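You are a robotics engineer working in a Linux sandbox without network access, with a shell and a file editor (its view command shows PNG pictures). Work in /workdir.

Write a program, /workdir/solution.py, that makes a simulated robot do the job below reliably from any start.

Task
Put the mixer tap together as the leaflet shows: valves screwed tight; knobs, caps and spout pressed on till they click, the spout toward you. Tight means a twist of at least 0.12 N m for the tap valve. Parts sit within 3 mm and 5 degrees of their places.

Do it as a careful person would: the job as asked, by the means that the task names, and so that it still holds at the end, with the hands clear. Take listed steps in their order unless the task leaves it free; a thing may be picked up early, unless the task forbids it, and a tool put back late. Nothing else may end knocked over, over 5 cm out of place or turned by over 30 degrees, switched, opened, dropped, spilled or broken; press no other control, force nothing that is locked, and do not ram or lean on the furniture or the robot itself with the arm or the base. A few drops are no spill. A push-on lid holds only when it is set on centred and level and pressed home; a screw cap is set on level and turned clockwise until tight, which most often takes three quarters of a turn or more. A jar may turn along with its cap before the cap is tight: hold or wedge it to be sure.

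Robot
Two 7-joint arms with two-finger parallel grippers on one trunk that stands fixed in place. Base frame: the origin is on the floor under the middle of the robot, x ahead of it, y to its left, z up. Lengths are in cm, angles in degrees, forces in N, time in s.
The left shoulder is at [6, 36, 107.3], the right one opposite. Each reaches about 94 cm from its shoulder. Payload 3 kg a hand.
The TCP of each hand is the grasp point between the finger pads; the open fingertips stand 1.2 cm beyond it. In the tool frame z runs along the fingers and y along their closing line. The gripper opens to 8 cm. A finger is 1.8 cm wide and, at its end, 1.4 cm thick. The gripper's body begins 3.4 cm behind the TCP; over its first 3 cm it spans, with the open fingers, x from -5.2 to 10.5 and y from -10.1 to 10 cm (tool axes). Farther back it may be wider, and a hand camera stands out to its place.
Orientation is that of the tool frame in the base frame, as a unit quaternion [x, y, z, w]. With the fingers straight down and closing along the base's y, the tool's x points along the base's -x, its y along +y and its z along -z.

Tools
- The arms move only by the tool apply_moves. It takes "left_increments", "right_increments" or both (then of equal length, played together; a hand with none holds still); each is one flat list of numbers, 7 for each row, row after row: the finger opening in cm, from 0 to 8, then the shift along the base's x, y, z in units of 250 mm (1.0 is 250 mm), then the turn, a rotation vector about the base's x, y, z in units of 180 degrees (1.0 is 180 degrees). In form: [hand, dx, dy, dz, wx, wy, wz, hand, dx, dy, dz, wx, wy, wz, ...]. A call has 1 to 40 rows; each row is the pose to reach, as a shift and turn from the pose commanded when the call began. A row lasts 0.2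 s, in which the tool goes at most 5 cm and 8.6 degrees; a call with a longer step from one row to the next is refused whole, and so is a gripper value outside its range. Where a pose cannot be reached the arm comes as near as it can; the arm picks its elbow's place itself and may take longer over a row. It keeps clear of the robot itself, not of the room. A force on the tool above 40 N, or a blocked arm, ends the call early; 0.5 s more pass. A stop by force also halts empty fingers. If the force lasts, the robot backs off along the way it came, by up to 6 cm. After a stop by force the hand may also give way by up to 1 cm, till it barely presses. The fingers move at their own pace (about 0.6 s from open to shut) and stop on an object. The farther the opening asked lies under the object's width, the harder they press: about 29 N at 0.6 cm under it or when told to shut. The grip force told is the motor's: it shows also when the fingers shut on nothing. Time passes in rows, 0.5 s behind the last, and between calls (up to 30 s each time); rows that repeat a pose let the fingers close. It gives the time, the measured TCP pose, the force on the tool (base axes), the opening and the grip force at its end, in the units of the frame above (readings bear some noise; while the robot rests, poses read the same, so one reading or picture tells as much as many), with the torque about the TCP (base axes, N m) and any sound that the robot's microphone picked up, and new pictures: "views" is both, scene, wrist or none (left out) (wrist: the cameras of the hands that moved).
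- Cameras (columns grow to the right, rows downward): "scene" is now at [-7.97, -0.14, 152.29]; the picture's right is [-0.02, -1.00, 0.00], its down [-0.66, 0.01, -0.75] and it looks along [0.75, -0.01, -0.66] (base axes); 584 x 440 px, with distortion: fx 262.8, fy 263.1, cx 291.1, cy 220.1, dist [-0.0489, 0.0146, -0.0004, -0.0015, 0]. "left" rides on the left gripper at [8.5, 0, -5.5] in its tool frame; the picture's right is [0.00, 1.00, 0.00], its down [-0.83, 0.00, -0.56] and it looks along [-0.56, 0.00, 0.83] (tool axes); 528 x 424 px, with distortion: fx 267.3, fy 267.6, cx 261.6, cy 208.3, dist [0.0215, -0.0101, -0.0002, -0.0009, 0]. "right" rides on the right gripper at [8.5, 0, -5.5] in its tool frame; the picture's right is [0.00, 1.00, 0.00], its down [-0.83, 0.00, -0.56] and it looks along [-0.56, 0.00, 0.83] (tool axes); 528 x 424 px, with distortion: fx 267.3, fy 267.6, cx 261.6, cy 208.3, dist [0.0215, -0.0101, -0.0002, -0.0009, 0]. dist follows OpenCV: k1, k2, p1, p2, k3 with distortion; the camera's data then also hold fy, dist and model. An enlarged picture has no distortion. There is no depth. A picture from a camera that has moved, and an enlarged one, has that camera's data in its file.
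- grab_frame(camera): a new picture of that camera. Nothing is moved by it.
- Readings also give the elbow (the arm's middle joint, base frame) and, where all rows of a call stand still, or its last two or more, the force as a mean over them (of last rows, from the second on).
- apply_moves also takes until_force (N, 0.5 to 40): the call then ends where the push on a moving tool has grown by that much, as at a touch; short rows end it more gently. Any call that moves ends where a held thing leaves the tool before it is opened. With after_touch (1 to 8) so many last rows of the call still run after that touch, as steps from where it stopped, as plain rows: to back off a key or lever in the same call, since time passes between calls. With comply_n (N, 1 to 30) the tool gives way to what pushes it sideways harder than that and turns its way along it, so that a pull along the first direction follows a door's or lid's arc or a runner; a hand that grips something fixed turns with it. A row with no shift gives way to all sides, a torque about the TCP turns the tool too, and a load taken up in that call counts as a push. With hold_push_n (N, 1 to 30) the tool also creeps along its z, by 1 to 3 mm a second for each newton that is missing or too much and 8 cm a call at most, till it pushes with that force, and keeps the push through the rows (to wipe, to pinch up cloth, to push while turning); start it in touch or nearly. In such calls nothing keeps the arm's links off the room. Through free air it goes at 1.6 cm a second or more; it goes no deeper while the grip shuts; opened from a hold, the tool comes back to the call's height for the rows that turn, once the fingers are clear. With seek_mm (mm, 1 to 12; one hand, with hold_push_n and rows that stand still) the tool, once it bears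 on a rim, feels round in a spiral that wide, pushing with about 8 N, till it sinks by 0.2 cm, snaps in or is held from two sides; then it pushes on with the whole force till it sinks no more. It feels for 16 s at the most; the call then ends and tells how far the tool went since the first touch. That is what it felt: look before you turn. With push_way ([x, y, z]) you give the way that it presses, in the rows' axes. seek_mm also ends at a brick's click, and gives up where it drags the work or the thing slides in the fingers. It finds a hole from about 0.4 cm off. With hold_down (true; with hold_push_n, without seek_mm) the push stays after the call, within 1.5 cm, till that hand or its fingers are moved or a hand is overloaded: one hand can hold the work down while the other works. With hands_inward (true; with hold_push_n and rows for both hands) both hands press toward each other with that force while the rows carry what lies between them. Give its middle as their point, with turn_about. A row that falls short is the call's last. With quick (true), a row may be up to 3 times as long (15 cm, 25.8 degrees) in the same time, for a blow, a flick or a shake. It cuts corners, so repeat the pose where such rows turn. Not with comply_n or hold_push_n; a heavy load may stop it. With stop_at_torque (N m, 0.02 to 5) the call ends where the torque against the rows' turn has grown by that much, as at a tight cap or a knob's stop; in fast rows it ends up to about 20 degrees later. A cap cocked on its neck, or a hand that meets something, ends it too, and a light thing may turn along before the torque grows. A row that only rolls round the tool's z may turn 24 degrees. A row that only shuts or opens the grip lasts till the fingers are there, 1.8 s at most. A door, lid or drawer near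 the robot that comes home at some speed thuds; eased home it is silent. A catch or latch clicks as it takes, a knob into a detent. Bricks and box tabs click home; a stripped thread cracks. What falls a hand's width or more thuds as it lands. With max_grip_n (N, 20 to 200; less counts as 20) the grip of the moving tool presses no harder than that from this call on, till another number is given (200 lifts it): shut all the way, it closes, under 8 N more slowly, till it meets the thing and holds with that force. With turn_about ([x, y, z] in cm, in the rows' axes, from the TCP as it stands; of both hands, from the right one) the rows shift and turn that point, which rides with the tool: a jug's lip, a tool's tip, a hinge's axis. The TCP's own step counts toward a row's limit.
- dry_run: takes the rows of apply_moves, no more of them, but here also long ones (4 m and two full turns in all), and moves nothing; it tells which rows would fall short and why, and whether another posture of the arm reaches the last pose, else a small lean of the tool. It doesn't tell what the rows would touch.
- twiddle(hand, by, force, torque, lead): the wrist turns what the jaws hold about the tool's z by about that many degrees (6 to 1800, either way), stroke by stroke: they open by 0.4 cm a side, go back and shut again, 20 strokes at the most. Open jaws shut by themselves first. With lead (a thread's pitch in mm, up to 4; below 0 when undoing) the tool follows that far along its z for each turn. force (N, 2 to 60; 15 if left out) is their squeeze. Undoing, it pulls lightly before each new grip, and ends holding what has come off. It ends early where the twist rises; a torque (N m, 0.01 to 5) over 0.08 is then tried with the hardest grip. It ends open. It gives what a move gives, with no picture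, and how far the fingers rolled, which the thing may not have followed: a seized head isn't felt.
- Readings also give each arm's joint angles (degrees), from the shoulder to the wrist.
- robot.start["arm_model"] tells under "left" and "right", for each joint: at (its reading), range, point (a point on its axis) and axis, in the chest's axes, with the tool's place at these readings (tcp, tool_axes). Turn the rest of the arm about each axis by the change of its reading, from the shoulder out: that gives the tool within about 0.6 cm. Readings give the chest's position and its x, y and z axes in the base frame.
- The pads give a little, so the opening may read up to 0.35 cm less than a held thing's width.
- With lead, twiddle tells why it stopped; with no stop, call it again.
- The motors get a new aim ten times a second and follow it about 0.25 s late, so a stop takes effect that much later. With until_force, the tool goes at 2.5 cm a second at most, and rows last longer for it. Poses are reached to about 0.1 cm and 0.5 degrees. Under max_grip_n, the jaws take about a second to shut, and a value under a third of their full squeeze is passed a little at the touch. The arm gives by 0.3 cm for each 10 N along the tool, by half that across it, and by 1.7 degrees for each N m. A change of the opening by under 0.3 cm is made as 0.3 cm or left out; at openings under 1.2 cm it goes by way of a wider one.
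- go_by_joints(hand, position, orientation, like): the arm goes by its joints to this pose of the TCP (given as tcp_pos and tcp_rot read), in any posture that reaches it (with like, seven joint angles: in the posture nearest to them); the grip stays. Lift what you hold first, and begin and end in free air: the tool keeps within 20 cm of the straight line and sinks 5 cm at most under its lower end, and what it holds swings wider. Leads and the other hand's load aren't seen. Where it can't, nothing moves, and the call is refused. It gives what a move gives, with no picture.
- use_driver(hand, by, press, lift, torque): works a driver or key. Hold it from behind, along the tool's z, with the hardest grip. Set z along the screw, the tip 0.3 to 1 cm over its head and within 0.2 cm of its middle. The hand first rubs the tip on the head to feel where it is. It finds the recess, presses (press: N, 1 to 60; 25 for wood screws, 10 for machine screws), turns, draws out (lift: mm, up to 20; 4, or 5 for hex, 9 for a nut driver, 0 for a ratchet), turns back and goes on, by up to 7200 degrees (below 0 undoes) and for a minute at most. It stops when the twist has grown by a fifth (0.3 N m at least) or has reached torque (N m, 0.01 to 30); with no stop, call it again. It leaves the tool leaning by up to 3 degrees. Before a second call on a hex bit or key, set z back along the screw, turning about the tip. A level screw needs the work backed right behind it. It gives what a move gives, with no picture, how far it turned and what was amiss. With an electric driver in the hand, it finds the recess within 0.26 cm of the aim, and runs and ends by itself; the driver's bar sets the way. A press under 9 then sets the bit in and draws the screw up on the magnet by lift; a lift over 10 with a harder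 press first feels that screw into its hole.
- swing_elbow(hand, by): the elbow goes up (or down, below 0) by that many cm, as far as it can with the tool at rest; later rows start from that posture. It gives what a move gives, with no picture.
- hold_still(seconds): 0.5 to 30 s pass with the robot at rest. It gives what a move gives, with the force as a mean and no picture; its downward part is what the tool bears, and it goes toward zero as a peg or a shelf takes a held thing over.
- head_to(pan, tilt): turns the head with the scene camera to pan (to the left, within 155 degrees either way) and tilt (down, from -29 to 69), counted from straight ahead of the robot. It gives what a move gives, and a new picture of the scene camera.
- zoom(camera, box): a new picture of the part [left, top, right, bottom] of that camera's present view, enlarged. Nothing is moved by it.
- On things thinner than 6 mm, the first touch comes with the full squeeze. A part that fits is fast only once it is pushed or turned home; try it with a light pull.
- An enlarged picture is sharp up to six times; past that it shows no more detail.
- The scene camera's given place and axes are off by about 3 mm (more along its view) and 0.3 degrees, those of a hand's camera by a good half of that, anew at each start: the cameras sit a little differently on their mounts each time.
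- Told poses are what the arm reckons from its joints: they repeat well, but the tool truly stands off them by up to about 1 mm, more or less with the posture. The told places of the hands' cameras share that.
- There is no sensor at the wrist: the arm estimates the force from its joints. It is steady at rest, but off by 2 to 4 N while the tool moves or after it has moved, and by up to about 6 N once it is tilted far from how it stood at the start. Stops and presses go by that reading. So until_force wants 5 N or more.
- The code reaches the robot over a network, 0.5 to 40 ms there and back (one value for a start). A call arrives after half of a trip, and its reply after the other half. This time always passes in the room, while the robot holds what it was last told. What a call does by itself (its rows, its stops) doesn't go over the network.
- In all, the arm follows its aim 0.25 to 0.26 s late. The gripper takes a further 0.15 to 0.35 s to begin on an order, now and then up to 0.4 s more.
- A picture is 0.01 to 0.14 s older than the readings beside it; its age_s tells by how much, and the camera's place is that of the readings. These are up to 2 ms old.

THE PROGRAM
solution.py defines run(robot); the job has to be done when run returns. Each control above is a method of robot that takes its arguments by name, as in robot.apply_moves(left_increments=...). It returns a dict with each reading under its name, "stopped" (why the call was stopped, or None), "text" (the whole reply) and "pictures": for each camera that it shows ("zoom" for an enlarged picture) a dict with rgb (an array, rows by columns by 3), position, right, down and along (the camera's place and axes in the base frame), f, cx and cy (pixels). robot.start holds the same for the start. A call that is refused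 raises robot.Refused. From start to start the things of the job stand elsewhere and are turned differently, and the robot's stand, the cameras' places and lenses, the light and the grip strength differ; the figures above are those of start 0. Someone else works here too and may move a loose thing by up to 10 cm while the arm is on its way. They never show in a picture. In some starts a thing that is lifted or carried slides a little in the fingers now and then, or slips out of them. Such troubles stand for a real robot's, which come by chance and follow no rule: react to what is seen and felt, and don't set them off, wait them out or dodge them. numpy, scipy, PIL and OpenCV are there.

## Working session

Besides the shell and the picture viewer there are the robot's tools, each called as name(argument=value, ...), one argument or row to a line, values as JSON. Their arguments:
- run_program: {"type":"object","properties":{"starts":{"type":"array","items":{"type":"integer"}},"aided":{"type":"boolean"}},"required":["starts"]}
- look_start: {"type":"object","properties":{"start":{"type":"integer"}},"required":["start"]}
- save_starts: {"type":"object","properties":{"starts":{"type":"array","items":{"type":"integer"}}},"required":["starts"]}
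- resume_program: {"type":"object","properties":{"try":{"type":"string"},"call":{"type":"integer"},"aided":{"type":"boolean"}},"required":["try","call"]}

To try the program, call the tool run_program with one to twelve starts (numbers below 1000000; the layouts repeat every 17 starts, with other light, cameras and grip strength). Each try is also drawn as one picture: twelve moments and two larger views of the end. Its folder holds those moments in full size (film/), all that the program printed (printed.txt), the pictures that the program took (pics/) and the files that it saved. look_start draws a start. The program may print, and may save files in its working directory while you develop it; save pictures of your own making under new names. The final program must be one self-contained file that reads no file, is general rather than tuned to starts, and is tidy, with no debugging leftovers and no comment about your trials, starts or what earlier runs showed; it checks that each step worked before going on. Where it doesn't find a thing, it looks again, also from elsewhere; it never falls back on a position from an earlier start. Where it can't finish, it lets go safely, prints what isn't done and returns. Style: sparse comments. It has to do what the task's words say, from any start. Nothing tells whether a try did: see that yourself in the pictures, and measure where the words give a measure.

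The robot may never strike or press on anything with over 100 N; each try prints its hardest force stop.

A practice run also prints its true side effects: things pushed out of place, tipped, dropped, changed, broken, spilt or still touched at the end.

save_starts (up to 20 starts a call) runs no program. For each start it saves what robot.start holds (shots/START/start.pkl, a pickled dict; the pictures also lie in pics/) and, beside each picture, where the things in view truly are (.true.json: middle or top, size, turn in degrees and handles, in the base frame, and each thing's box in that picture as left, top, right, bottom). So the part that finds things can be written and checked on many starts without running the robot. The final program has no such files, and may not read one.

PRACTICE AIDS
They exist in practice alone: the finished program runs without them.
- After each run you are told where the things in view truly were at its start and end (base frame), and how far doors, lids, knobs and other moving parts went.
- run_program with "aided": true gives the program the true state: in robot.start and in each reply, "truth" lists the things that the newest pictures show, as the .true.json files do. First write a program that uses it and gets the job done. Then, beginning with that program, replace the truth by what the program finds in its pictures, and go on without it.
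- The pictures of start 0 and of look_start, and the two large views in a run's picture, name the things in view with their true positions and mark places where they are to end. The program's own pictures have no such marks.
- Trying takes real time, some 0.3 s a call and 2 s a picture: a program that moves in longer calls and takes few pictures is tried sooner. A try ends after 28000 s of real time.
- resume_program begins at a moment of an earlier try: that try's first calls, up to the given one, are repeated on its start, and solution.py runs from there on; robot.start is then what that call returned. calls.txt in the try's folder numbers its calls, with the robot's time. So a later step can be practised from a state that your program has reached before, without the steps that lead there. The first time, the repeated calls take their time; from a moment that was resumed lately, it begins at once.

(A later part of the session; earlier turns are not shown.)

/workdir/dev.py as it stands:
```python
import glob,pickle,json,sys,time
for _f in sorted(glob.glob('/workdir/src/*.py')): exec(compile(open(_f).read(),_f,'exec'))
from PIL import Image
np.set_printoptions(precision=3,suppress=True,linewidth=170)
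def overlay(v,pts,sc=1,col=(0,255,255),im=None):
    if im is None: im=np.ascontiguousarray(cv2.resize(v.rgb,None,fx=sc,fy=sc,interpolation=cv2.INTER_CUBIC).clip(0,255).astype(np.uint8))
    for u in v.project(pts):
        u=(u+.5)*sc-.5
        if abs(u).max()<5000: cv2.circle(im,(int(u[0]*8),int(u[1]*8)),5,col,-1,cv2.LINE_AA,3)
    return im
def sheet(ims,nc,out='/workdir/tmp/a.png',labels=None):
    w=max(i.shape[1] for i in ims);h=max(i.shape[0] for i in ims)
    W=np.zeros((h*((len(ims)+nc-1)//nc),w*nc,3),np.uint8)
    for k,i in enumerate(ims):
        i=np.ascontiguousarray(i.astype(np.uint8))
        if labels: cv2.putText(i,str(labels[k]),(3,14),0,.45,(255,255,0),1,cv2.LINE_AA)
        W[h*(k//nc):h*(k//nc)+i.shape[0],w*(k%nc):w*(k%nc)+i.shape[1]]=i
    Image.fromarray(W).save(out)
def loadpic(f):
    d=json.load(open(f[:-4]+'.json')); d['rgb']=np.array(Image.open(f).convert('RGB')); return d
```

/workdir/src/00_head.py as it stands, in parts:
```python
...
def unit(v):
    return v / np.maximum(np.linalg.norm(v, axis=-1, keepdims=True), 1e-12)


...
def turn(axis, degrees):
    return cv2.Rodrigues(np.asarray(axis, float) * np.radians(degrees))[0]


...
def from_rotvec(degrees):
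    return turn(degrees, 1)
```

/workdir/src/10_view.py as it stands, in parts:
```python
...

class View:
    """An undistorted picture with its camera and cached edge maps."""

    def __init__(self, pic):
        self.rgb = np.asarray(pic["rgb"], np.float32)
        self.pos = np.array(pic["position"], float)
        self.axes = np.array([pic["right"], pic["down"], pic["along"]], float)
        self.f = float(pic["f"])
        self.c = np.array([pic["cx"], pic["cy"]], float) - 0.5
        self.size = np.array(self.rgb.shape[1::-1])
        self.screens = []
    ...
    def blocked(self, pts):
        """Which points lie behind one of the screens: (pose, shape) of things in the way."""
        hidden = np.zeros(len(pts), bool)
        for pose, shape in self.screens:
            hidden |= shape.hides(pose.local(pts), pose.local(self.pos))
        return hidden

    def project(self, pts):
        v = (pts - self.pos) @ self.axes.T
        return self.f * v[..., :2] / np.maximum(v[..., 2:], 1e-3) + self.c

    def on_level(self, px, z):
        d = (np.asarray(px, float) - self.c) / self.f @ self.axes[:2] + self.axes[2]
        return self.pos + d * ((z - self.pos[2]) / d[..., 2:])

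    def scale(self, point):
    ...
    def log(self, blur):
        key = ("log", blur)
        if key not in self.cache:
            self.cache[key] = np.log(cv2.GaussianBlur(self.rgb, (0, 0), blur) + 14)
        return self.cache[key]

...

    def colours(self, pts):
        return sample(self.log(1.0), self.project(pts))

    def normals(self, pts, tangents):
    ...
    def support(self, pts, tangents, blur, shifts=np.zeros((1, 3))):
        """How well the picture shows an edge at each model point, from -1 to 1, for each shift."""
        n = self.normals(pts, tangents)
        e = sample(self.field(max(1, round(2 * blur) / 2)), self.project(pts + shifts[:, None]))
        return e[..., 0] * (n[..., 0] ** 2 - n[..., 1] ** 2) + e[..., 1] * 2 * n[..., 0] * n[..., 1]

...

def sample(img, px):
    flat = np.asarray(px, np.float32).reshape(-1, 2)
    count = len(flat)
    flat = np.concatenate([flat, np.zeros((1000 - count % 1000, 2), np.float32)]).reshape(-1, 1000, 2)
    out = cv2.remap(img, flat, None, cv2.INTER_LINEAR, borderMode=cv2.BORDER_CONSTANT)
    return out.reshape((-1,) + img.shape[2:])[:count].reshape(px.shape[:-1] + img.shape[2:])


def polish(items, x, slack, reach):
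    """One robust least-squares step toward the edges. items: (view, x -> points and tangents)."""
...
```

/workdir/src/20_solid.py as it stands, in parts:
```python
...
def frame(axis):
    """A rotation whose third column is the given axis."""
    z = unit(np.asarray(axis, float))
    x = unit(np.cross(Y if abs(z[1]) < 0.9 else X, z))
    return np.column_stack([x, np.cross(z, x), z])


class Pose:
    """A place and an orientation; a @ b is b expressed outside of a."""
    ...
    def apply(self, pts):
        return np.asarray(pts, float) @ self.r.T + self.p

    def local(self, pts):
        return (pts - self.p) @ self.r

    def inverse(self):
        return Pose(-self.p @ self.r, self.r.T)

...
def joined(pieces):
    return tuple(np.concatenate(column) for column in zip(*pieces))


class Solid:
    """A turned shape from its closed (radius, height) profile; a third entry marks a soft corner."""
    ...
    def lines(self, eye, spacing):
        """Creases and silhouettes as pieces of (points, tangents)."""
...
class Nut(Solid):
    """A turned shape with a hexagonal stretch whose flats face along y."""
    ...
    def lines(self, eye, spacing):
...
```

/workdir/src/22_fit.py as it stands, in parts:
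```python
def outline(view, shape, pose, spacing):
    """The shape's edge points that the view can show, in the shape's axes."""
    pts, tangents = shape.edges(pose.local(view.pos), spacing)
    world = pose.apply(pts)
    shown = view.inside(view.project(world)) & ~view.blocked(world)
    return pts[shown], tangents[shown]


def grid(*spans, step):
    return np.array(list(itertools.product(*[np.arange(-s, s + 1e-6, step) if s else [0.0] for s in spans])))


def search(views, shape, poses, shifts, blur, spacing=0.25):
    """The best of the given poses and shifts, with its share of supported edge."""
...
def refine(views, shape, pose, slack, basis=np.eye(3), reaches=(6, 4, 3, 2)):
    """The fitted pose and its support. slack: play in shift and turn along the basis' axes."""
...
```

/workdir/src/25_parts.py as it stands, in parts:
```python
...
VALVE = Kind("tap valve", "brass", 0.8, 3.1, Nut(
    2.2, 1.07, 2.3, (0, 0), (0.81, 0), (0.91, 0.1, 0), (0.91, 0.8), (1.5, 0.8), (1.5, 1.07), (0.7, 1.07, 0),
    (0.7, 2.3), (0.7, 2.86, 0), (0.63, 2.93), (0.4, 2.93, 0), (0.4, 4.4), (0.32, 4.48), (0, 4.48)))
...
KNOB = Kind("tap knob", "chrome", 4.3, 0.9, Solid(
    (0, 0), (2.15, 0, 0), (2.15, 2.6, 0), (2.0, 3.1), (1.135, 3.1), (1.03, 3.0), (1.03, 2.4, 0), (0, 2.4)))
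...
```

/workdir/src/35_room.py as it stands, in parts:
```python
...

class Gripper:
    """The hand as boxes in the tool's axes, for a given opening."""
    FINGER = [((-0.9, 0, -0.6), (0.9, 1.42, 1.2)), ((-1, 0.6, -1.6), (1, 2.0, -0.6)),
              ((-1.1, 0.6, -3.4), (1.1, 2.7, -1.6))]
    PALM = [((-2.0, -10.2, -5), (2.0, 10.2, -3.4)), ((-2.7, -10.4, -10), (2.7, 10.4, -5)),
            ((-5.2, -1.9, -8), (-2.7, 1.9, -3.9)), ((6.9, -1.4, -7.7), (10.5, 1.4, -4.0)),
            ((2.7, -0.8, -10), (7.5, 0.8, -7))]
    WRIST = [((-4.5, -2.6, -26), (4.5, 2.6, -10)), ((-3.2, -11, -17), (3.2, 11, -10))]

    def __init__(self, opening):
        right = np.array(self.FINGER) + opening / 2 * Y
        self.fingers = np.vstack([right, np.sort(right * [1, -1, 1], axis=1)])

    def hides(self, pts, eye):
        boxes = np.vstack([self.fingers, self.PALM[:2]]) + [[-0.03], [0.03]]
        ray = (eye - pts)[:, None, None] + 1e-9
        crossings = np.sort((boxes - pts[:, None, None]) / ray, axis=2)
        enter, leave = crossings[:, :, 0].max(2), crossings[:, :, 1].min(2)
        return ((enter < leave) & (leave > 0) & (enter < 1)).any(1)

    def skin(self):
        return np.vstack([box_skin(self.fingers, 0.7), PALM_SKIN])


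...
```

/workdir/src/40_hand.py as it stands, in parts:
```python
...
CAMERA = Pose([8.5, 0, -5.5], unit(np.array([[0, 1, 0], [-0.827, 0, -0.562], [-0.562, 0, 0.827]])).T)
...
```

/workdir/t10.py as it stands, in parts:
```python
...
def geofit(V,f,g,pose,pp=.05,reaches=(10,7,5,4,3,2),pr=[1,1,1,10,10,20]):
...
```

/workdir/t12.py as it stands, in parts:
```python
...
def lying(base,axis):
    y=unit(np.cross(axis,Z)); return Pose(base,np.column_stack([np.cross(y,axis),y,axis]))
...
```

```bash
cd /workdir && sed -n 1,30p runs/008_start0/solution.py | cut -c1-220 && cat t10.py | head -40 | cut -c1-200 && python - <<'E'
from dev import *
ims=[]
for n in (0,5,9,13):
    d=pickle.load(open(f'sv/{n}.pkl','rb')); ims+= [d['wide']['rgb']]
sheet(ims,2)
E
```

```text
import sys; sys.path.insert(0,'/workdir')
from lib0 import *
def run(robot):
    b=Bot(robot)
    out={'truth':robot.start['truth'],'scene':[],'left':[],'right':[],'fing':[],'model':robot.start['arm_model']}
    b.move('left',[38,60,112],rz(35)@DOWN); b.move('right',[38,-60,112],rz(-35)@DOWN)
    r=robot.head_to(pan=6,tilt=48); pic=r['pictures']['scene']; out['wide']=pic
    for x in (82,47):
        for y in ((40,6,-28) if x>60 else (34,5,-24)):
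            v=np.array([x,y,76.])-pic['position']; u=pic['f']*np.array([v@pic['right'],v@pic['down']])/(v@pic['along'])+[pic['cx'],pic['cy']]
            w=pic['f']*(0.19 if x>60 else 0.2)
            out['scene'].append(robot.zoom(camera='scene',box=[float(a) for a in (u[0]-w,u[1]-w*.753,u[0]+w,u[1]+w*.753)])['pictures']['zoom'])
    for h,y in (('left',24),('right',-10)):
        b.move(h,[66,y,108],ry(12)@DOWN)
        out[h].append(robot.zoom(camera=h,box=[0,0,528,424])['pictures']['zoom'])
        p,R=b.pose(h)
        for s in (-1,1):
            out['fing'].append((h,b.pose(h),b.last[h+'_opening'],b.zoom_at(h,p+R@[0,s*4.6,0],1.7)['pictures']['zoom']))
        b.move(h,g=0,hold=6)
        out['fing'].append((h,b.pose(h),b.last[h+'_opening'],b.zoom_at(h,p,1.7)['pictures']['zoom']))
        if h=='left': b.move(h,[50,45,112],DOWN)
    pickle.dump(out,open('survey.pkl','wb'))
from dev import *
CA=unit(np.array([[0,1,0],[-.827,0,-.562],[-.562,0,.827]])); C0=np.array([8.5,0,-5.5])
d=pickle.load(open('runs/010_start14/cal.pkl','rb'))
xm=np.array([ 0.091,-0.017,0.011,-0.114,0,0.132])
Rm=from_rotvec(xm[3:]); CP=Rm.T@(C0-xm[:3]); CAx=CA@Rm
def mk(pose,pic):
    v=View(pic); p,R=pose; v.pos=p+R@CP; v.axes=CAx@R.T; v.tool=pose; return v
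def valve(g):
    rt,h1,h2,af,h3,rn,h4,rs,top=g
    return Nut(af,h2,h3,(0,0),(rt-.1,0),(rt,.1,1),(rt,h1),(1.5,h1),(1.5,h2),(rn,h2,1),(rn,h3),(rn,h4-.07,1),(rn-.07,h4),(rs,h4,1),(rs,top-.08),(rs-.08,top),(0,top))
def geofit(V,f,g,pose,pp=.05,reaches=(10,7,5,4,3,2),pr=[1,1,1,10,10,20]):
    x=np.r_[np.zeros(6),g]
    def ps(y): return pose@Pose(y[:3],from_rotvec(y[3:6]))
    for reach in reaches:
        items=[]
        for v in V:
            eye=ps(x).local(v.pos); S=f(x[6:]); P,T=joined(S.lines(eye,.08)); m=~S.hides(P,eye); J=[]
            for k in range(len(g)):
                y=x[6:].copy(); e=1e-5; y[k]+=e; P2=joined(f(y).lines(eye,.08))[0]
                J.append((P2-P)/e if len(P2)==len(P) else 0*P)
            J=np.array(J)[:,m];P=P[m];T=T[m]
            items.append((v,lambda y,P=P,T=T,J=J,g0=x[6:].copy():(ps(y).apply(P+np.tensordot(y[6:]-g0,J,1)),T@ps(y).r.T)))
        x=polish(items,x,list(pr)+list(np.broadcast_to(pp,len(g))),(reach,))
    return ps(x),x[6:],[overlay(v,m(x)[0]) for v,m in items]
def score(V,S,pose,D,blur=3):
    sc=0
    for v in V:
        P,T=S.edges(pose.local(v.pos),.2); sc=sc+v.support(pose.apply(P)+D[:,None],T@pose.r.T,blur).mean(1)
    k=np.argmax(sc); return sc[k]/len(V),pose+D[k]
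if __name__=='__main__':
    V=[mk(pose,pic) for t,pose,pic in d['parts'] if 'tap valve' in t['name']]; t=[t for t,_,_ in d['parts'] if 'tap valve' in t['name']][0]; print(t)
    g=np.array((.95,.8,1.05,2.2,2.35,.65,2.95,.4,4.5))+1e-3; S=valve(g)
    D=np.array(list(itertools.product(np.arange(-.6,.61,.05),np.arange(-.6,.61,.05),[0,.1])))
    c=[]
    for yaw in range(0,360,6):
        for roll in (0,15,30,45):
            R=turn(Z,yaw)@turn(Y,108)@turn(Z,roll); c.append(score(V,S,Pose(np.array(t['centre'])-2.25*R[:,2],R),D[::1],4)+(yaw,roll))
    c.sort(key=lambda t:-t[0]); print([(round(k[0],2),)+k[2:] for k in c[:4]])
    p,g,ims=geofit(V,valve,g,c[0][1]); print(p.p,p.r,angle(p.axis,Z),g)
    c=pickle.load(open('runs/006_start0/close.pkl','rb'))
```

View /workdir/tmp/a.png

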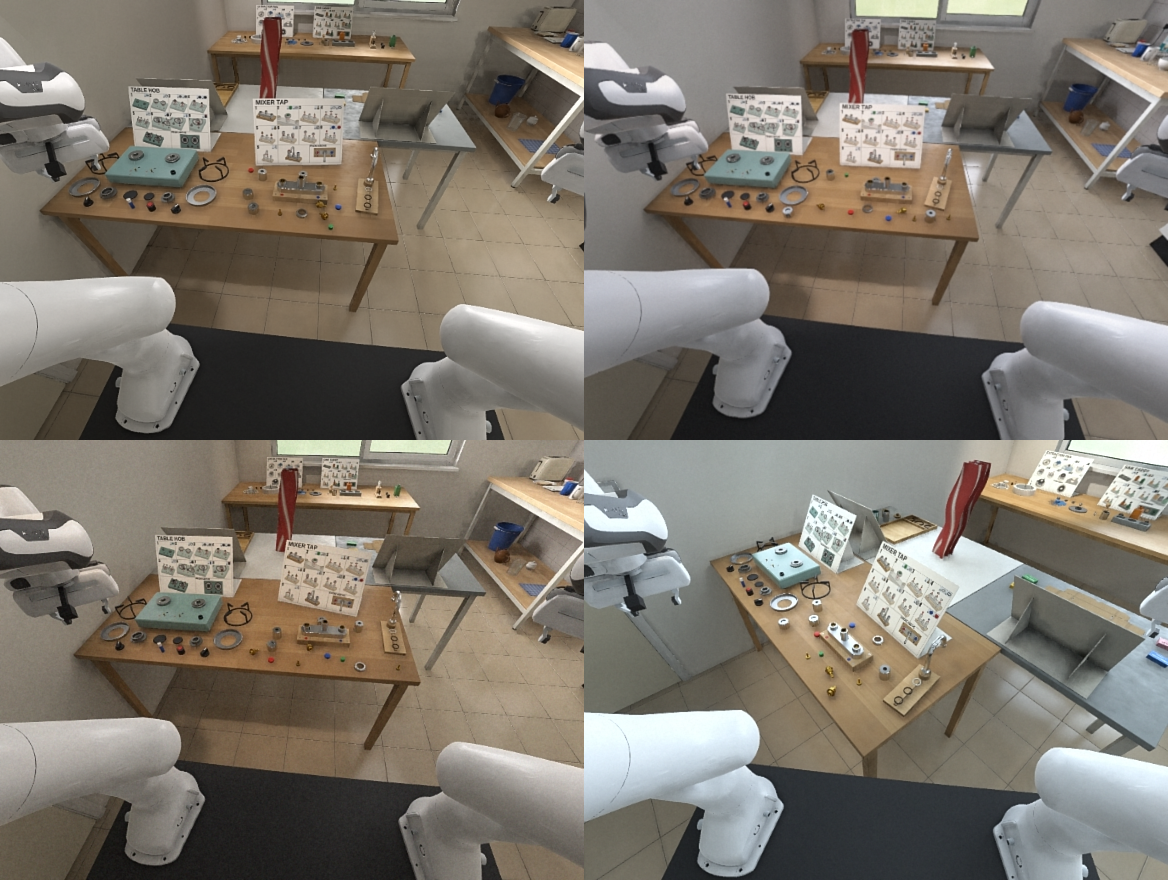

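```bash
cd /workdir && python - <<'E'
import re
s=open('src/10_view.py').read()
s=s.replace('''class View:
    """An undistorted picture with its camera and cached edge maps."""
''','''# Colours as the shift of log(red / green) and log(blue / green) from the table's wood.
PAINTS = {"wood": (0, 0), "grey": (-0.19, 0.26), "red": (0.6, 0.16), "blue": (-0.42, 0.72),
          "green": (-0.52, -0.14), "brass": (0.06, -0.4)}


class View:
    """An undistorted picture with its camera and cached edge and colour maps."""
''')
s=s.replace('''    def on_level(self, px, z):
        d = (np.asarray(px, float) - self.c) / self.f @ self.axes[:2] + self.axes[2]
        return self.pos + d * ((z - self.pos[2]) / d[..., 2:])
''','''    def on_level(self, px, z):
        d = (np.asarray(px, float) - self.c) / self.f @ self.axes[:2] + self.axes[2]
        return self.pos + d * ((z - self.pos[2]) / np.minimum(d[..., 2:], -1e-3))
''')
s=s.replace('''    def colours(self, pts):
        return sample(self.log(1.0), self.project(pts))
''','''    def paint(self, colour):
        """A mask of the pixels that have this colour."""
        if colour not in self.cache:
            img = self.log(1.0)
            tint, light = img[..., ::2] - img[..., 1:2], img.mean(2)
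            woody = (np.abs(tint - [0.22, -0.31]) < [0.15, 0.17]).all(2)
            known = woody.mean() > 0.1
            tint = tint - (np.median(tint[woody], axis=0) if known else [0.22, -0.29])
            light = light - (np.median(light[woody]) if known else 4.8)
            nearest = np.argmin([((tint - p) ** 2).sum(2) for p in PAINTS.values()], axis=0)
            masks = {name: (nearest == i) & (self.rgb.max(2) > 0) for i, name in enumerate(PAINTS)}
            masks["black"] = (nearest <= 1) & (light < -0.65) & (self.rgb.max(2) > 0)
            masks["wood"] &= ~masks["black"]
            self.cache.update({name: mask.astype(np.float32) for name, mask in masks.items()})
        return self.cache[colour]

    def painted(self, colour, pts):
        """The share of the points that show this colour."""
        return sample(self.paint(colour), self.project(pts)).mean(-1)
''')
s=s.replace('''def sample(img, px):''','''def panorama(tiles):
    """One picture from enlarged parts of the same view."""
    f = max(t["f"] for t in tiles)
    corners = np.array([(np.array([[0, 0], t["rgb"].shape[1::-1]]) - [t["cx"], t["cy"]]) * f / t["f"] for t in tiles])
    origin = np.floor(corners[:, 0].min(0))
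    size = tuple(int(c) for c in corners[:, 1].max(0) - origin)
    rgb = np.zeros(size[::-1] + (3,), np.uint8)
    for tile, corner in zip(tiles, corners):
        k = f / tile["f"]
        warp = np.column_stack([k * np.eye(2), corner[0] - origin + (k - 1) / 2])
        cv2.warpAffine(np.ascontiguousarray(tile["rgb"], np.uint8), warp, size, rgb, borderMode=cv2.BORDER_TRANSPARENT)
    return View(dict(tiles[0], rgb=rgb, f=f, cx=-origin[0], cy=-origin[1]))


def sample(img, px):''')
open('src/10_view.py','w').write(s)

s=open('src/20_solid.py').read()
s+='''

class Blocks:
    """Boxes given by their low and high corners."""

    def __init__(self, boxes):
        self.boxes = np.array(boxes, float)

    def edges(self, eye, spacing):
        return np.zeros((0, 3)), np.zeros((0, 3))

    def hides(self, pts, eye):
        ray = (eye - pts)[:, None, None] + 1e-9
        crossings = np.sort((self.boxes - pts[:, None, None]) / ray, axis=2)
        enter, leave = crossings[:, :, 0].max(2), crossings[:, :, 1].min(2)
        return ((enter < leave) & (leave > 0) & (enter < 1)).any(1)


class Group:
    """Shapes fixed to each other, each with its offset."""

    def __init__(self, *members):
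        self.members = [(np.array(offset, float), shape) for offset, shape in members]

    def edges(self, eye, spacing):
        pieces = []
        for offset, shape in self.members:
            pts, tangents = shape.edges(eye - offset, spacing)
            pieces.append((pts + offset, tangents))
        pts, tangents = joined(pieces)
        shown = ~self.hides(pts, eye)
        return pts[shown], tangents[shown]

    def hides(self, pts, eye):
        return np.any([shape.hides(pts - offset, eye - offset) for offset, shape in self.members], axis=0)
'''
open('src/20_solid.py','w').write(s)

s=open('src/35_room.py').read()
s=s.replace('class Gripper:','class Gripper(Blocks):')
a=s.index('\n    def hides(self, pts, eye):'); b=s.index('    def skin(self):')
s=s[:a]+"        super().__init__(np.vstack([self.fingers, self.PALM[:2]]) + [[-0.03], [0.03]])\n\n"+s[b:]
open('src/35_room.py','w').write(s)
E
cat > t13.py <<'E'
from dev import *
import t10
exec(open('t10.py').read().split("def valve")[1].split("def geofit")[0].join(["def valve",""])) if 0 else None
from t10 import geofit
V=[View(pickle.load(open(f'runs/021_start1/v_{n}.pkl','rb'))) for n in ('near',)]
def cap(g):
    rs,h1,rh,h2,rt,top=g
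    return Solid((0,0),(rs-.08,0),(rs,.08),(rs,h1,0),(rh,h1),(rh,h2),(rt,top),(0,top))
g=np.array([.98,.6,1.3,1.25,1.135,1.5])
s,P=search(V,cap(g),[Pose([69.75,25.87,87.65])],grid(.5,0,.5,step=.03),.03)
P,g,ims=geofit(V,cap,g,P,pp=.5,pr=[1,.01,1,3,3,0]); print(P.p,g)
V=[View(pickle.load(open(f'runs/022_start1/v_{n}.pkl','rb'))) for n in ('near',)]
def sp(g):
    rs,h1,rh,h2,rt,top=g
    return Solid((0,0),(rs-.09,0),(rs,.09),(rs,h1,0),(rh,h1),(rh,h2),(rt,top),(0,top))
g=np.array([.9,2.1,1.5,3.28,.95,3.75])
s,P=search(V,sp(g),[Pose([64.45,20.4,84.6])],grid(.5,0,.5,step=.03),.03)
P,g,i2=geofit(V,sp,g,P,pp=.5,pr=[1,.01,1,3,3,0]); print(P.p,g)
V=[View(pickle.load(open(f'runs/021_start1/v_{n}.pkl','rb'))) for n in ('near',)]
s,P=search(V,KNOB.shape,[Pose([69.75,25.87,84.05])],grid(.5,0,.5,step=.03),.03); print(s,P.p)
sheet(ims+i2+[overlay(V[0],P.apply(outline(V[0],KNOB.shape,P,.1)[0]))],3)
E
sed -i 's/x=polish(items,x,list(pr)+list(np.broadcast_to(pp,len(g))),(reach,))/x=polish(items,x,list(pr)+list(np.broadcast_to(pp,len(g))),reach)/' t10.py; python t13.py
```

```text
[69.761 25.87  88.316] [ 0.     0.051  1.281  0.656  0.771 -0.558]
[64.465 20.4   84.974] [0.904 1.92  1.509 3.132 0.735 3.627]
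0.4598979827165623 [69.79 25.87 84.09]
```

View /workdir/tmp/a.png

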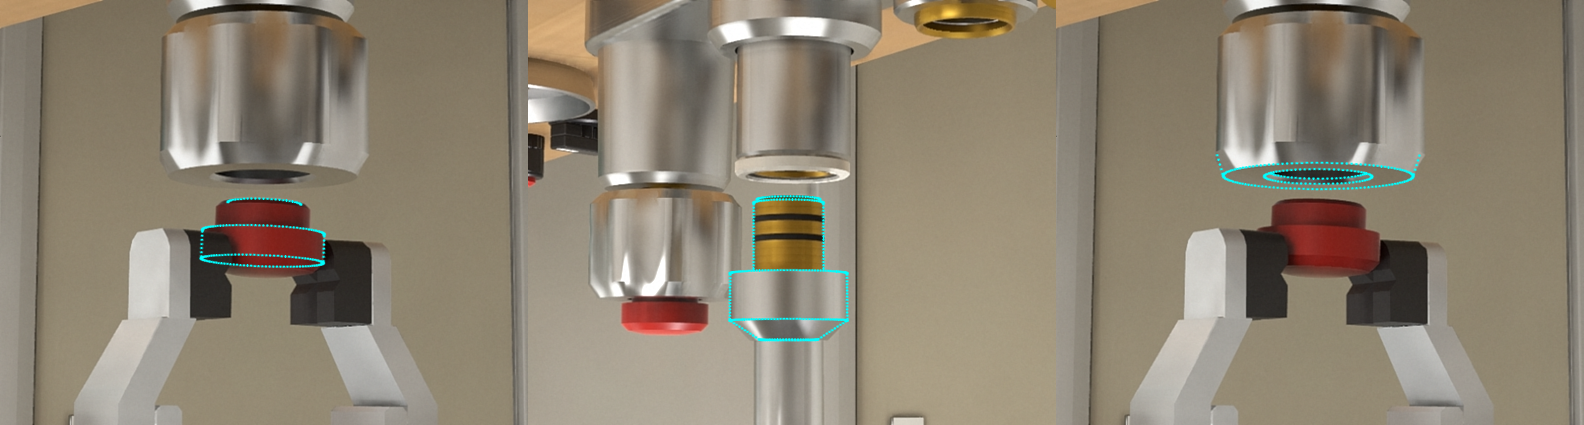

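```bash
cd /workdir && ls runs/017_start1/pics | head -5; ls runs/017_start1/pics | wc -l; grep zoom runs/017_start1/calls.txt | awk '{printf "%s ",$1}'; echo; cat runs/017_start1/pics/$(ls runs/017_start1/pics | grep json | tail -1)
```

```text
000_left.json
000_left.png
000_right.json
000_right.png
000_scene.json
132
3 4 7 10 11 14 17 23 24 27 30 32 38 39 42 45 47 53 54 57 60 62 68 69 72 77 80 87 88 91 96 100 105 107 110 116 119 120 123 125 128 130 132 134 140 141 144 147 149 155 156 159 165 167 173 174 177 183 185 192 193 196 202 
{"position": [70.76, 14.13, 106.71], "right": [-0.702, -0.7121, 0.0042], "down": [-0.4524, 0.4505, 0.7697], "along": [-0.55, 0.5385, -0.6385], "f": 461.0, "cx": 264.1, "cy": 356.4, "age_s": 0.037}
```

```bash
cd /workdir && ls runs/017_start1/pics | grep png | tr '\n' ' ' | cut -c1-300; cat > t13.py <<'E'
from dev import *
MOUNT={k:Pose(x[:3],from_rotvec(x[3:])).inverse()@CAMERA for k,x in (('l',np.array([0.003,0.062,-0.068,0.067,0,-0.044])),('r',np.array([0.052,0.013,-0.104,-0.144,0,0.06])))}
FS=sorted(glob.glob('runs/017_start1/pics/*zoom*.png')); CALLS=[int(l.split()[0]) for l in open('runs/017_start1/calls.txt') if 'zoom' in l]
def V(call,hand='l',opening=None):
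    v=View(loadpic(FS[CALLS.index(call)])); r=Rotation.from_matrix(v.axes.T).as_matrix(); v.tool=Pose(v.pos,r)@CAMERA.inverse(); C=v.tool@MOUNT[hand]; v.pos,v.axes=C.p,C.r.T
    if opening: v.screens=[(v.tool,Gripper(opening))]
    return v
def geofit(shots,f,g0,pp=.1,reaches=(12,9,7,5,4,3,2,2)):
    g0=np.array(g0,float)+1e-3; n=len(shots); x=np.zeros(6*n+len(g0)); slack=np.concatenate([s[2] for s in shots]+[np.broadcast_to(pp,len(g0))])
    ps=lambda y,i: Pose(shots[i][1].p+y[6*i:6*i+3],from_rotvec(y[6*i+3:6*i+6])@shots[i][1].r)
    for reach in reaches:
        items=[]; g=g0+x[6*n:]; S=f(g)
        for i,(v,_,_) in enumerate(shots):
            eye=ps(x,i).local(v.pos); P,T=joined(S.lines(eye,.08)); m=~S.hides(P,eye)&~v.blocked(ps(x,i).apply(P)); J=[]
            for k in range(len(g)):
                y=g.copy(); y[k]+=1e-5; P2=joined(f(y).lines(eye,.08))[0]; J.append((P2-P)/1e-5 if len(P2)==len(P) else 0*P)
            items.append((v,lambda y,i=i,P=P[m],T=T[m],J=np.array(J)[:,m],g1=x[6*n:].copy():(ps(y,i).apply(P+np.tensordot(y[6*n:]-g1,J,1)),T@ps(y,i).r.T)))
        x=polish(items,x,slack,reach)
    print('geo',g0+x[6*n:],[float(v.support(*m(x),1.5).mean().round(2)) for v,m in items])
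    for i in range(n): print('  ',ps(x,i).p,x[6*i:6*i+6])
    return [overlay(v,m(x)[0]) for v,m in items]
if __name__=='__main__':
    def cap(g):
        rs,h1,h2,rt=g
        return Solid((0,0),(rs,0,0),(rs,h1,0),(1.3,h1),(1.3,h2),(rt,1.5),(0,1.5))
    T=[1,1,.01,0,0,0]; v=V(173,'l',2.45); side=View(pickle.load(open('runs/021_start1/v_end.pkl','rb')))
    ims=geofit([(V(167),Pose([81.18,43.59,74.03]),T),(v,Pose(v.tool.apply([-.1,0,2.05])),[.3,.3,.1,2,2,0]),(V(183),Pose([69.75,25.87,86.62]),[1,1,.05,0,0,0]),(side,Pose([69.78,25.87,86.62]),[1,.01,1,0,0,0])],cap,[.98,.55,1.22,1.135])
    def jum(g):
        r,h0,h1,rs,top=g
        return Solid((0,0),(r,0),(r,h0),(r,h1),(rs,h1,0),(rs,top-.08),(rs-.08,top),(0,top))
    v=V(53,'l',.5)
    ims+=geofit([(V(47),Pose([45.889,13.235,74.03]),T),(v,Pose(v.tool.apply([-.03,-.03,2.8])),[.3,.3,.03,1,1,0]),(V(60),Pose([69.8,25.85,80.22]),[1,1,.05,0,0,0])],jum,[.845,.3,.66,.29,2.9])
    sheet(ims,3)
E
python t13.py
```

```text
000_left.png 000_right.png 000_scene.png 003_zoom.png 004_zoom.png 008_zoom.png 011_zoom.png 012_zoom.png 016_zoom.png 020_zoom.png 028_zoom.png 029_zoom.png 032_zoom.png 036_zoom.png 038_zoom.png 046_zoom.png 047_zoom.png 050_zoom.png 054_zoom.png 057_zoom.png 064_zoom.png 065_zoom.png 069_zoom.png
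geo [0.981 0.471 1.292 1.098] [0.69, 0.51, 0.66, 0.5]
   [81.161 43.572 74.027] [-0.019 -0.018 -0.003  0.    -0.     0.   ]
   [69.631 25.77  89.105] [ 0.003  0.08   0.033  0.334  1.849 -0.   ]
   [69.687 25.815 86.62 ] [-0.063 -0.055  0.    -0.     0.    -0.   ]
   [69.764 25.87  86.616] [-0.016  0.    -0.004 -0.    -0.     0.   ]
geo [0.863 0.336 0.584 0.299 2.833] [0.72, 0.71, 0.45]
   [45.948 13.151 74.03 ] [ 0.059 -0.084  0.    -0.     0.    -0.   ]
   [69.797 25.7   84.019] [ 0.05  -0.001  0.003 -0.203  0.12  -0.   ]
   [69.915 25.748 80.21 ] [ 0.115 -0.102 -0.01   0.    -0.     0.   ]
```

View /workdir/tmp/a.png

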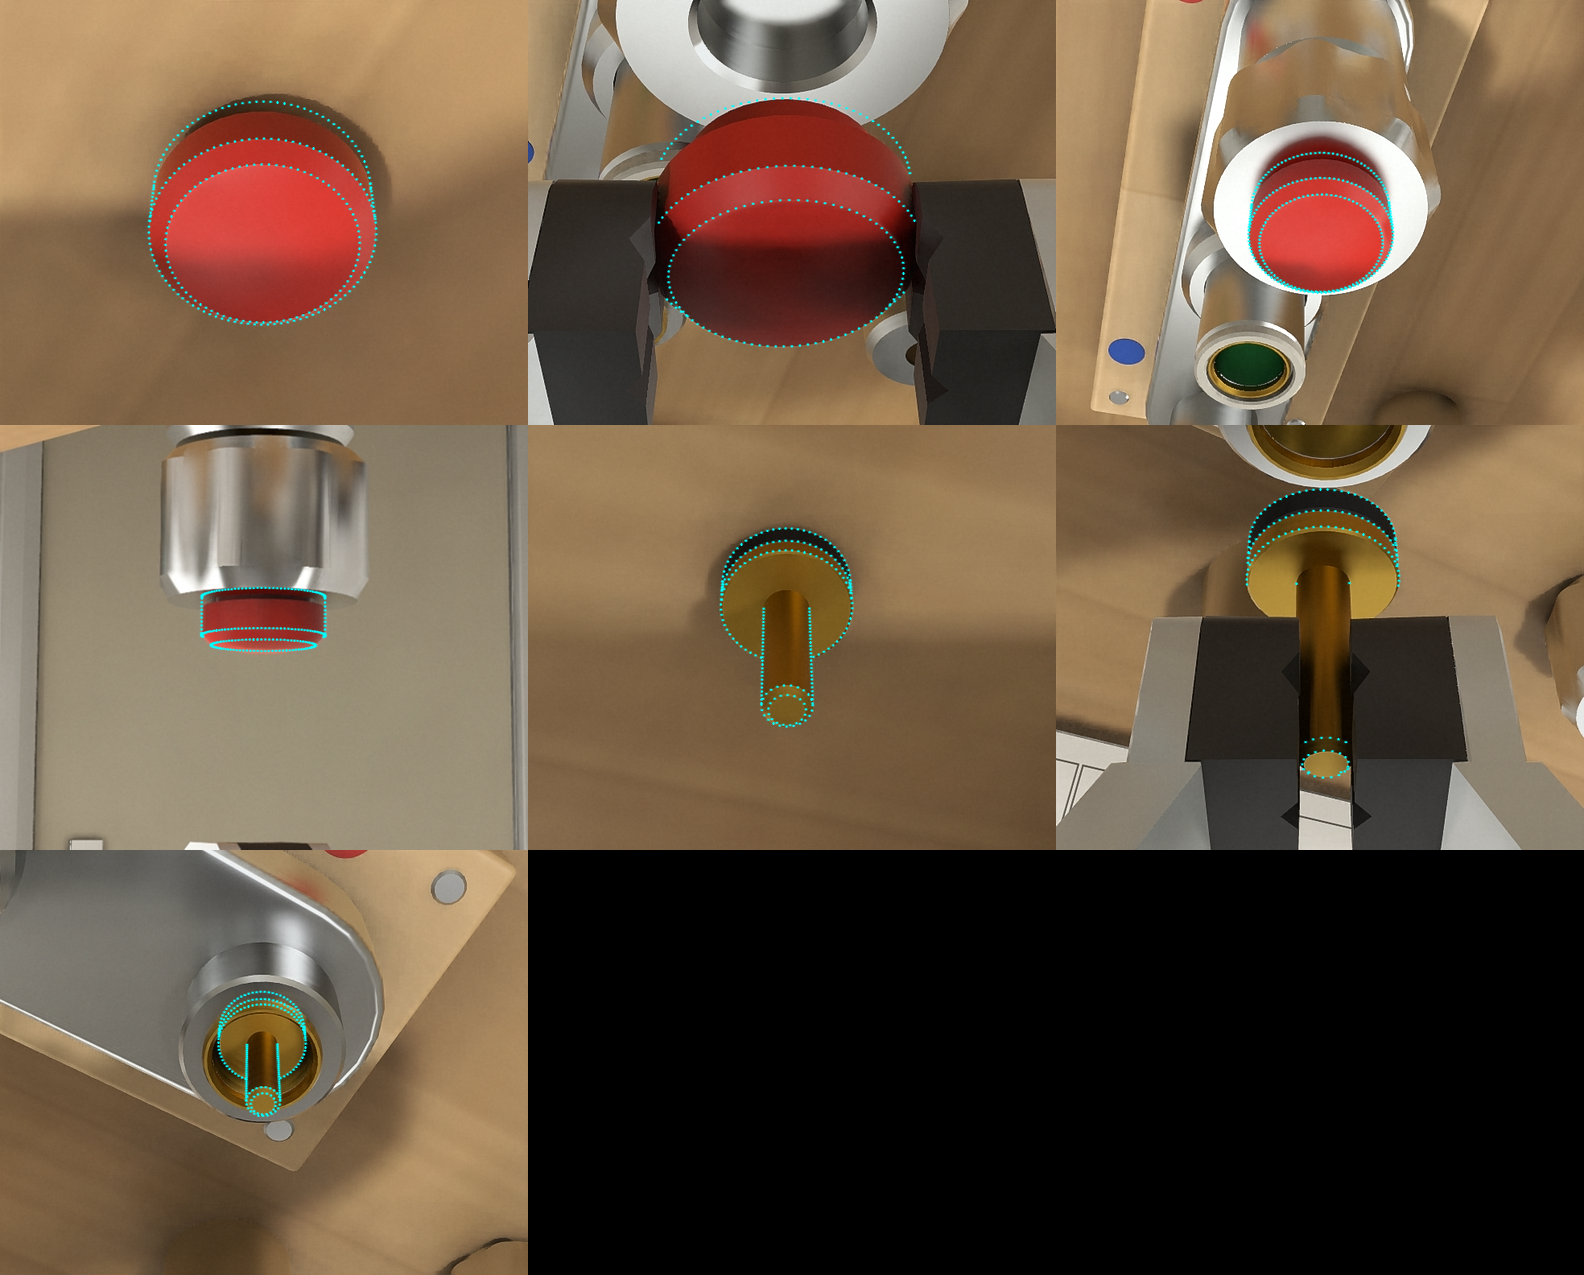

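```bash
cd /workdir && cat > t14.py <<'E'
from t13 import *
def cap(g):
    rs,h1,h2,rt,c=g
    return Solid((0,0),(rs-.08,0,0),(rs,c),(rs,h1,0),(1.3,h1),(1.3,h2),(rt,1.5),(0,1.5))
T=[1,1,.01,0,0,0]; v=V(173,'l',2.45); side=View(pickle.load(open('runs/021_start1/v_near.pkl','rb')))
ims=geofit([(V(167),Pose([81.16,43.57,74.03]),T),(v,Pose(v.tool.apply([-.1,0,2.05])),[.3,.3,.1,2,2,0]),(V(183),Pose([69.70,25.82,86.62]),[1,1,.05,0,0,0]),(side,Pose([69.76,25.87,87.72]),[1,.01,1,2,2,0])],cap,[.98,.62,1.28,1.1,.06],reaches=(5,4,3,3,2,2))
def jum(g):
    r,hc,h0,h1,rs,rt=g
    return Solid((0,0),(r-.08,0,0),(r,hc),(r,h0),(r,h1),(rs,h1,0),(rs,2.82,0),(rt,2.9),(0,2.9))
v=V(53,'l',.5)
ims+=geofit([(V(47),Pose([45.9,13.22,74.03]),T),(v,Pose(v.tool.apply([-.03,-.03,2.8])),[.3,.3,.03,1,1,0]),(V(60),Pose([69.85,25.8,80.22]),[1,1,.05,0,0,0])],jum,[.85,.07,.4,.65,.3,.24])[:2]
def valve(g):
    rt,h1,h2,af,h3,rn,h4,rs=g
    return Nut(af,h2,h3,(0,0),(rt-.1,0),(rt,.1,0),(rt,h1),(1.5,h1),(1.5,h2),(rn,h2,0),(rn,h3),(rn,h4-.07,0),(rn-.07,h4),(rs,h4,0),(rs,4.42,0),(rs-.08,4.5),(0,4.5))
from t12 import lying
sh=[]
def add(v,P,slack,sp):
    s,Q=search([v],VALVE.shape,[P@Pose(0*Z,turn(Z,a)) for a in range(0,60,6)],sp,.03); s,Q=refine([v],VALVE.shape,Q,slack); sh.append((v,Q,slack)); print(s,Q.p)
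add(V(100,'r'),lying(np.array([74.385,13.015,75.769]),unit(np.array([-0.948,0.095,-0.305]))),[1,1,.03,3,3,8],grid(.2,.2,0,step=.04))
v=V(105,'r',2.45); add(v,v.tool@Pose([2.066,0.025,0.57],frame([-1,-.014,.009])),[.2,.2,.1,3,3,3],grid(.2,.2,.1,step=.04))
v=V(119,'l',.72); add(v,v.tool@Pose([-.05,0,4.33],frame([0,0,-1])),[.2,.2,.1,2,2,5],grid(.2,.2,.1,step=.04))
add(V(125,'l',3.5),Pose([69.8,25.87,81.53]),[.1,.1,.1,2,2,5],grid(.2,.2,.1,step=.04))
add(V(132,'l',3.9),Pose([69.74,25.87,81.05]),[.1,.1,.1,1,1,5],grid(.2,.2,.1,step=.04))
v=V(110,'l',2.1); print(v.tool.p,v.tool.axis)
ims+=geofit(sh,valve,[.91,.8,1.07,2.2,2.3,.7,2.93,.4],reaches=(6,5,4,3,3,2,2))+[v.rgb]
sheet([cv2.resize(i,None,fx=.75,fy=.75) for i in ims],4)
E
python t14.py
```

```text
geo [0.963 0.692 1.294 1.098 0.11 ] [0.79, 0.6, 0.71, 0.47]
   [81.161 43.572 74.027] [ 0.001  0.002 -0.003  0.    -0.     0.   ]
   [69.634 25.776 89.109] [ 0.006  0.086  0.037  0.317  1.86  -0.   ]
   [69.69  25.82  86.625] [-0.01   0.     0.005 -0.     0.    -0.   ]
   [69.781 25.87  87.695] [ 0.021 -0.    -0.025  1.172  1.396  0.   ]
geo [0.848 0.139 0.467 0.746 0.301 0.299] [0.69, 0.58, 0.39]
   [45.862 13.2   74.03 ] [-0.038 -0.02  -0.    -0.    -0.    -0.   ]
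   [69.651 25.738 84.022] [-0.097  0.036  0.006  0.027  0.493  0.   ]
   [69.836 25.77  80.208] [-0.014 -0.03  -0.012 -0.    -0.     0.   ]
0.5517069503841219 [74.331 13.114 75.768]
0.5429007747121677 [74.346 13.085 79.701]
0.5225633020216756 [69.769 25.781 85.432]
0.6138528482894863 [69.768 25.798 81.607]
0.5782632174173002 [69.674 25.801 81.096]
[40.5   15.314 93.026] [-0.019 -0.713 -0.701]
geo [0.921 0.844 1.064 2.206 2.303 0.695 2.947 0.373] [0.64, 0.62, 0.67, 0.68, 0.59]
   [74.33  13.115 75.761] [-0.001  0.001 -0.008 -0.056  0.156  0.055]
   [74.318 13.088 79.652] [-0.028  0.003 -0.049  0.064  0.543 -0.009]
   [69.756 25.779 85.425] [-0.014 -0.002 -0.007 -0.061  0.245  0.001]
   [69.747 25.8   81.608] [-0.021  0.001  0.001  0.034  0.185  0.017]
   [69.696 25.812 81.116] [ 0.021  0.011  0.02   0.091 -0.172 -0.01 ]
```

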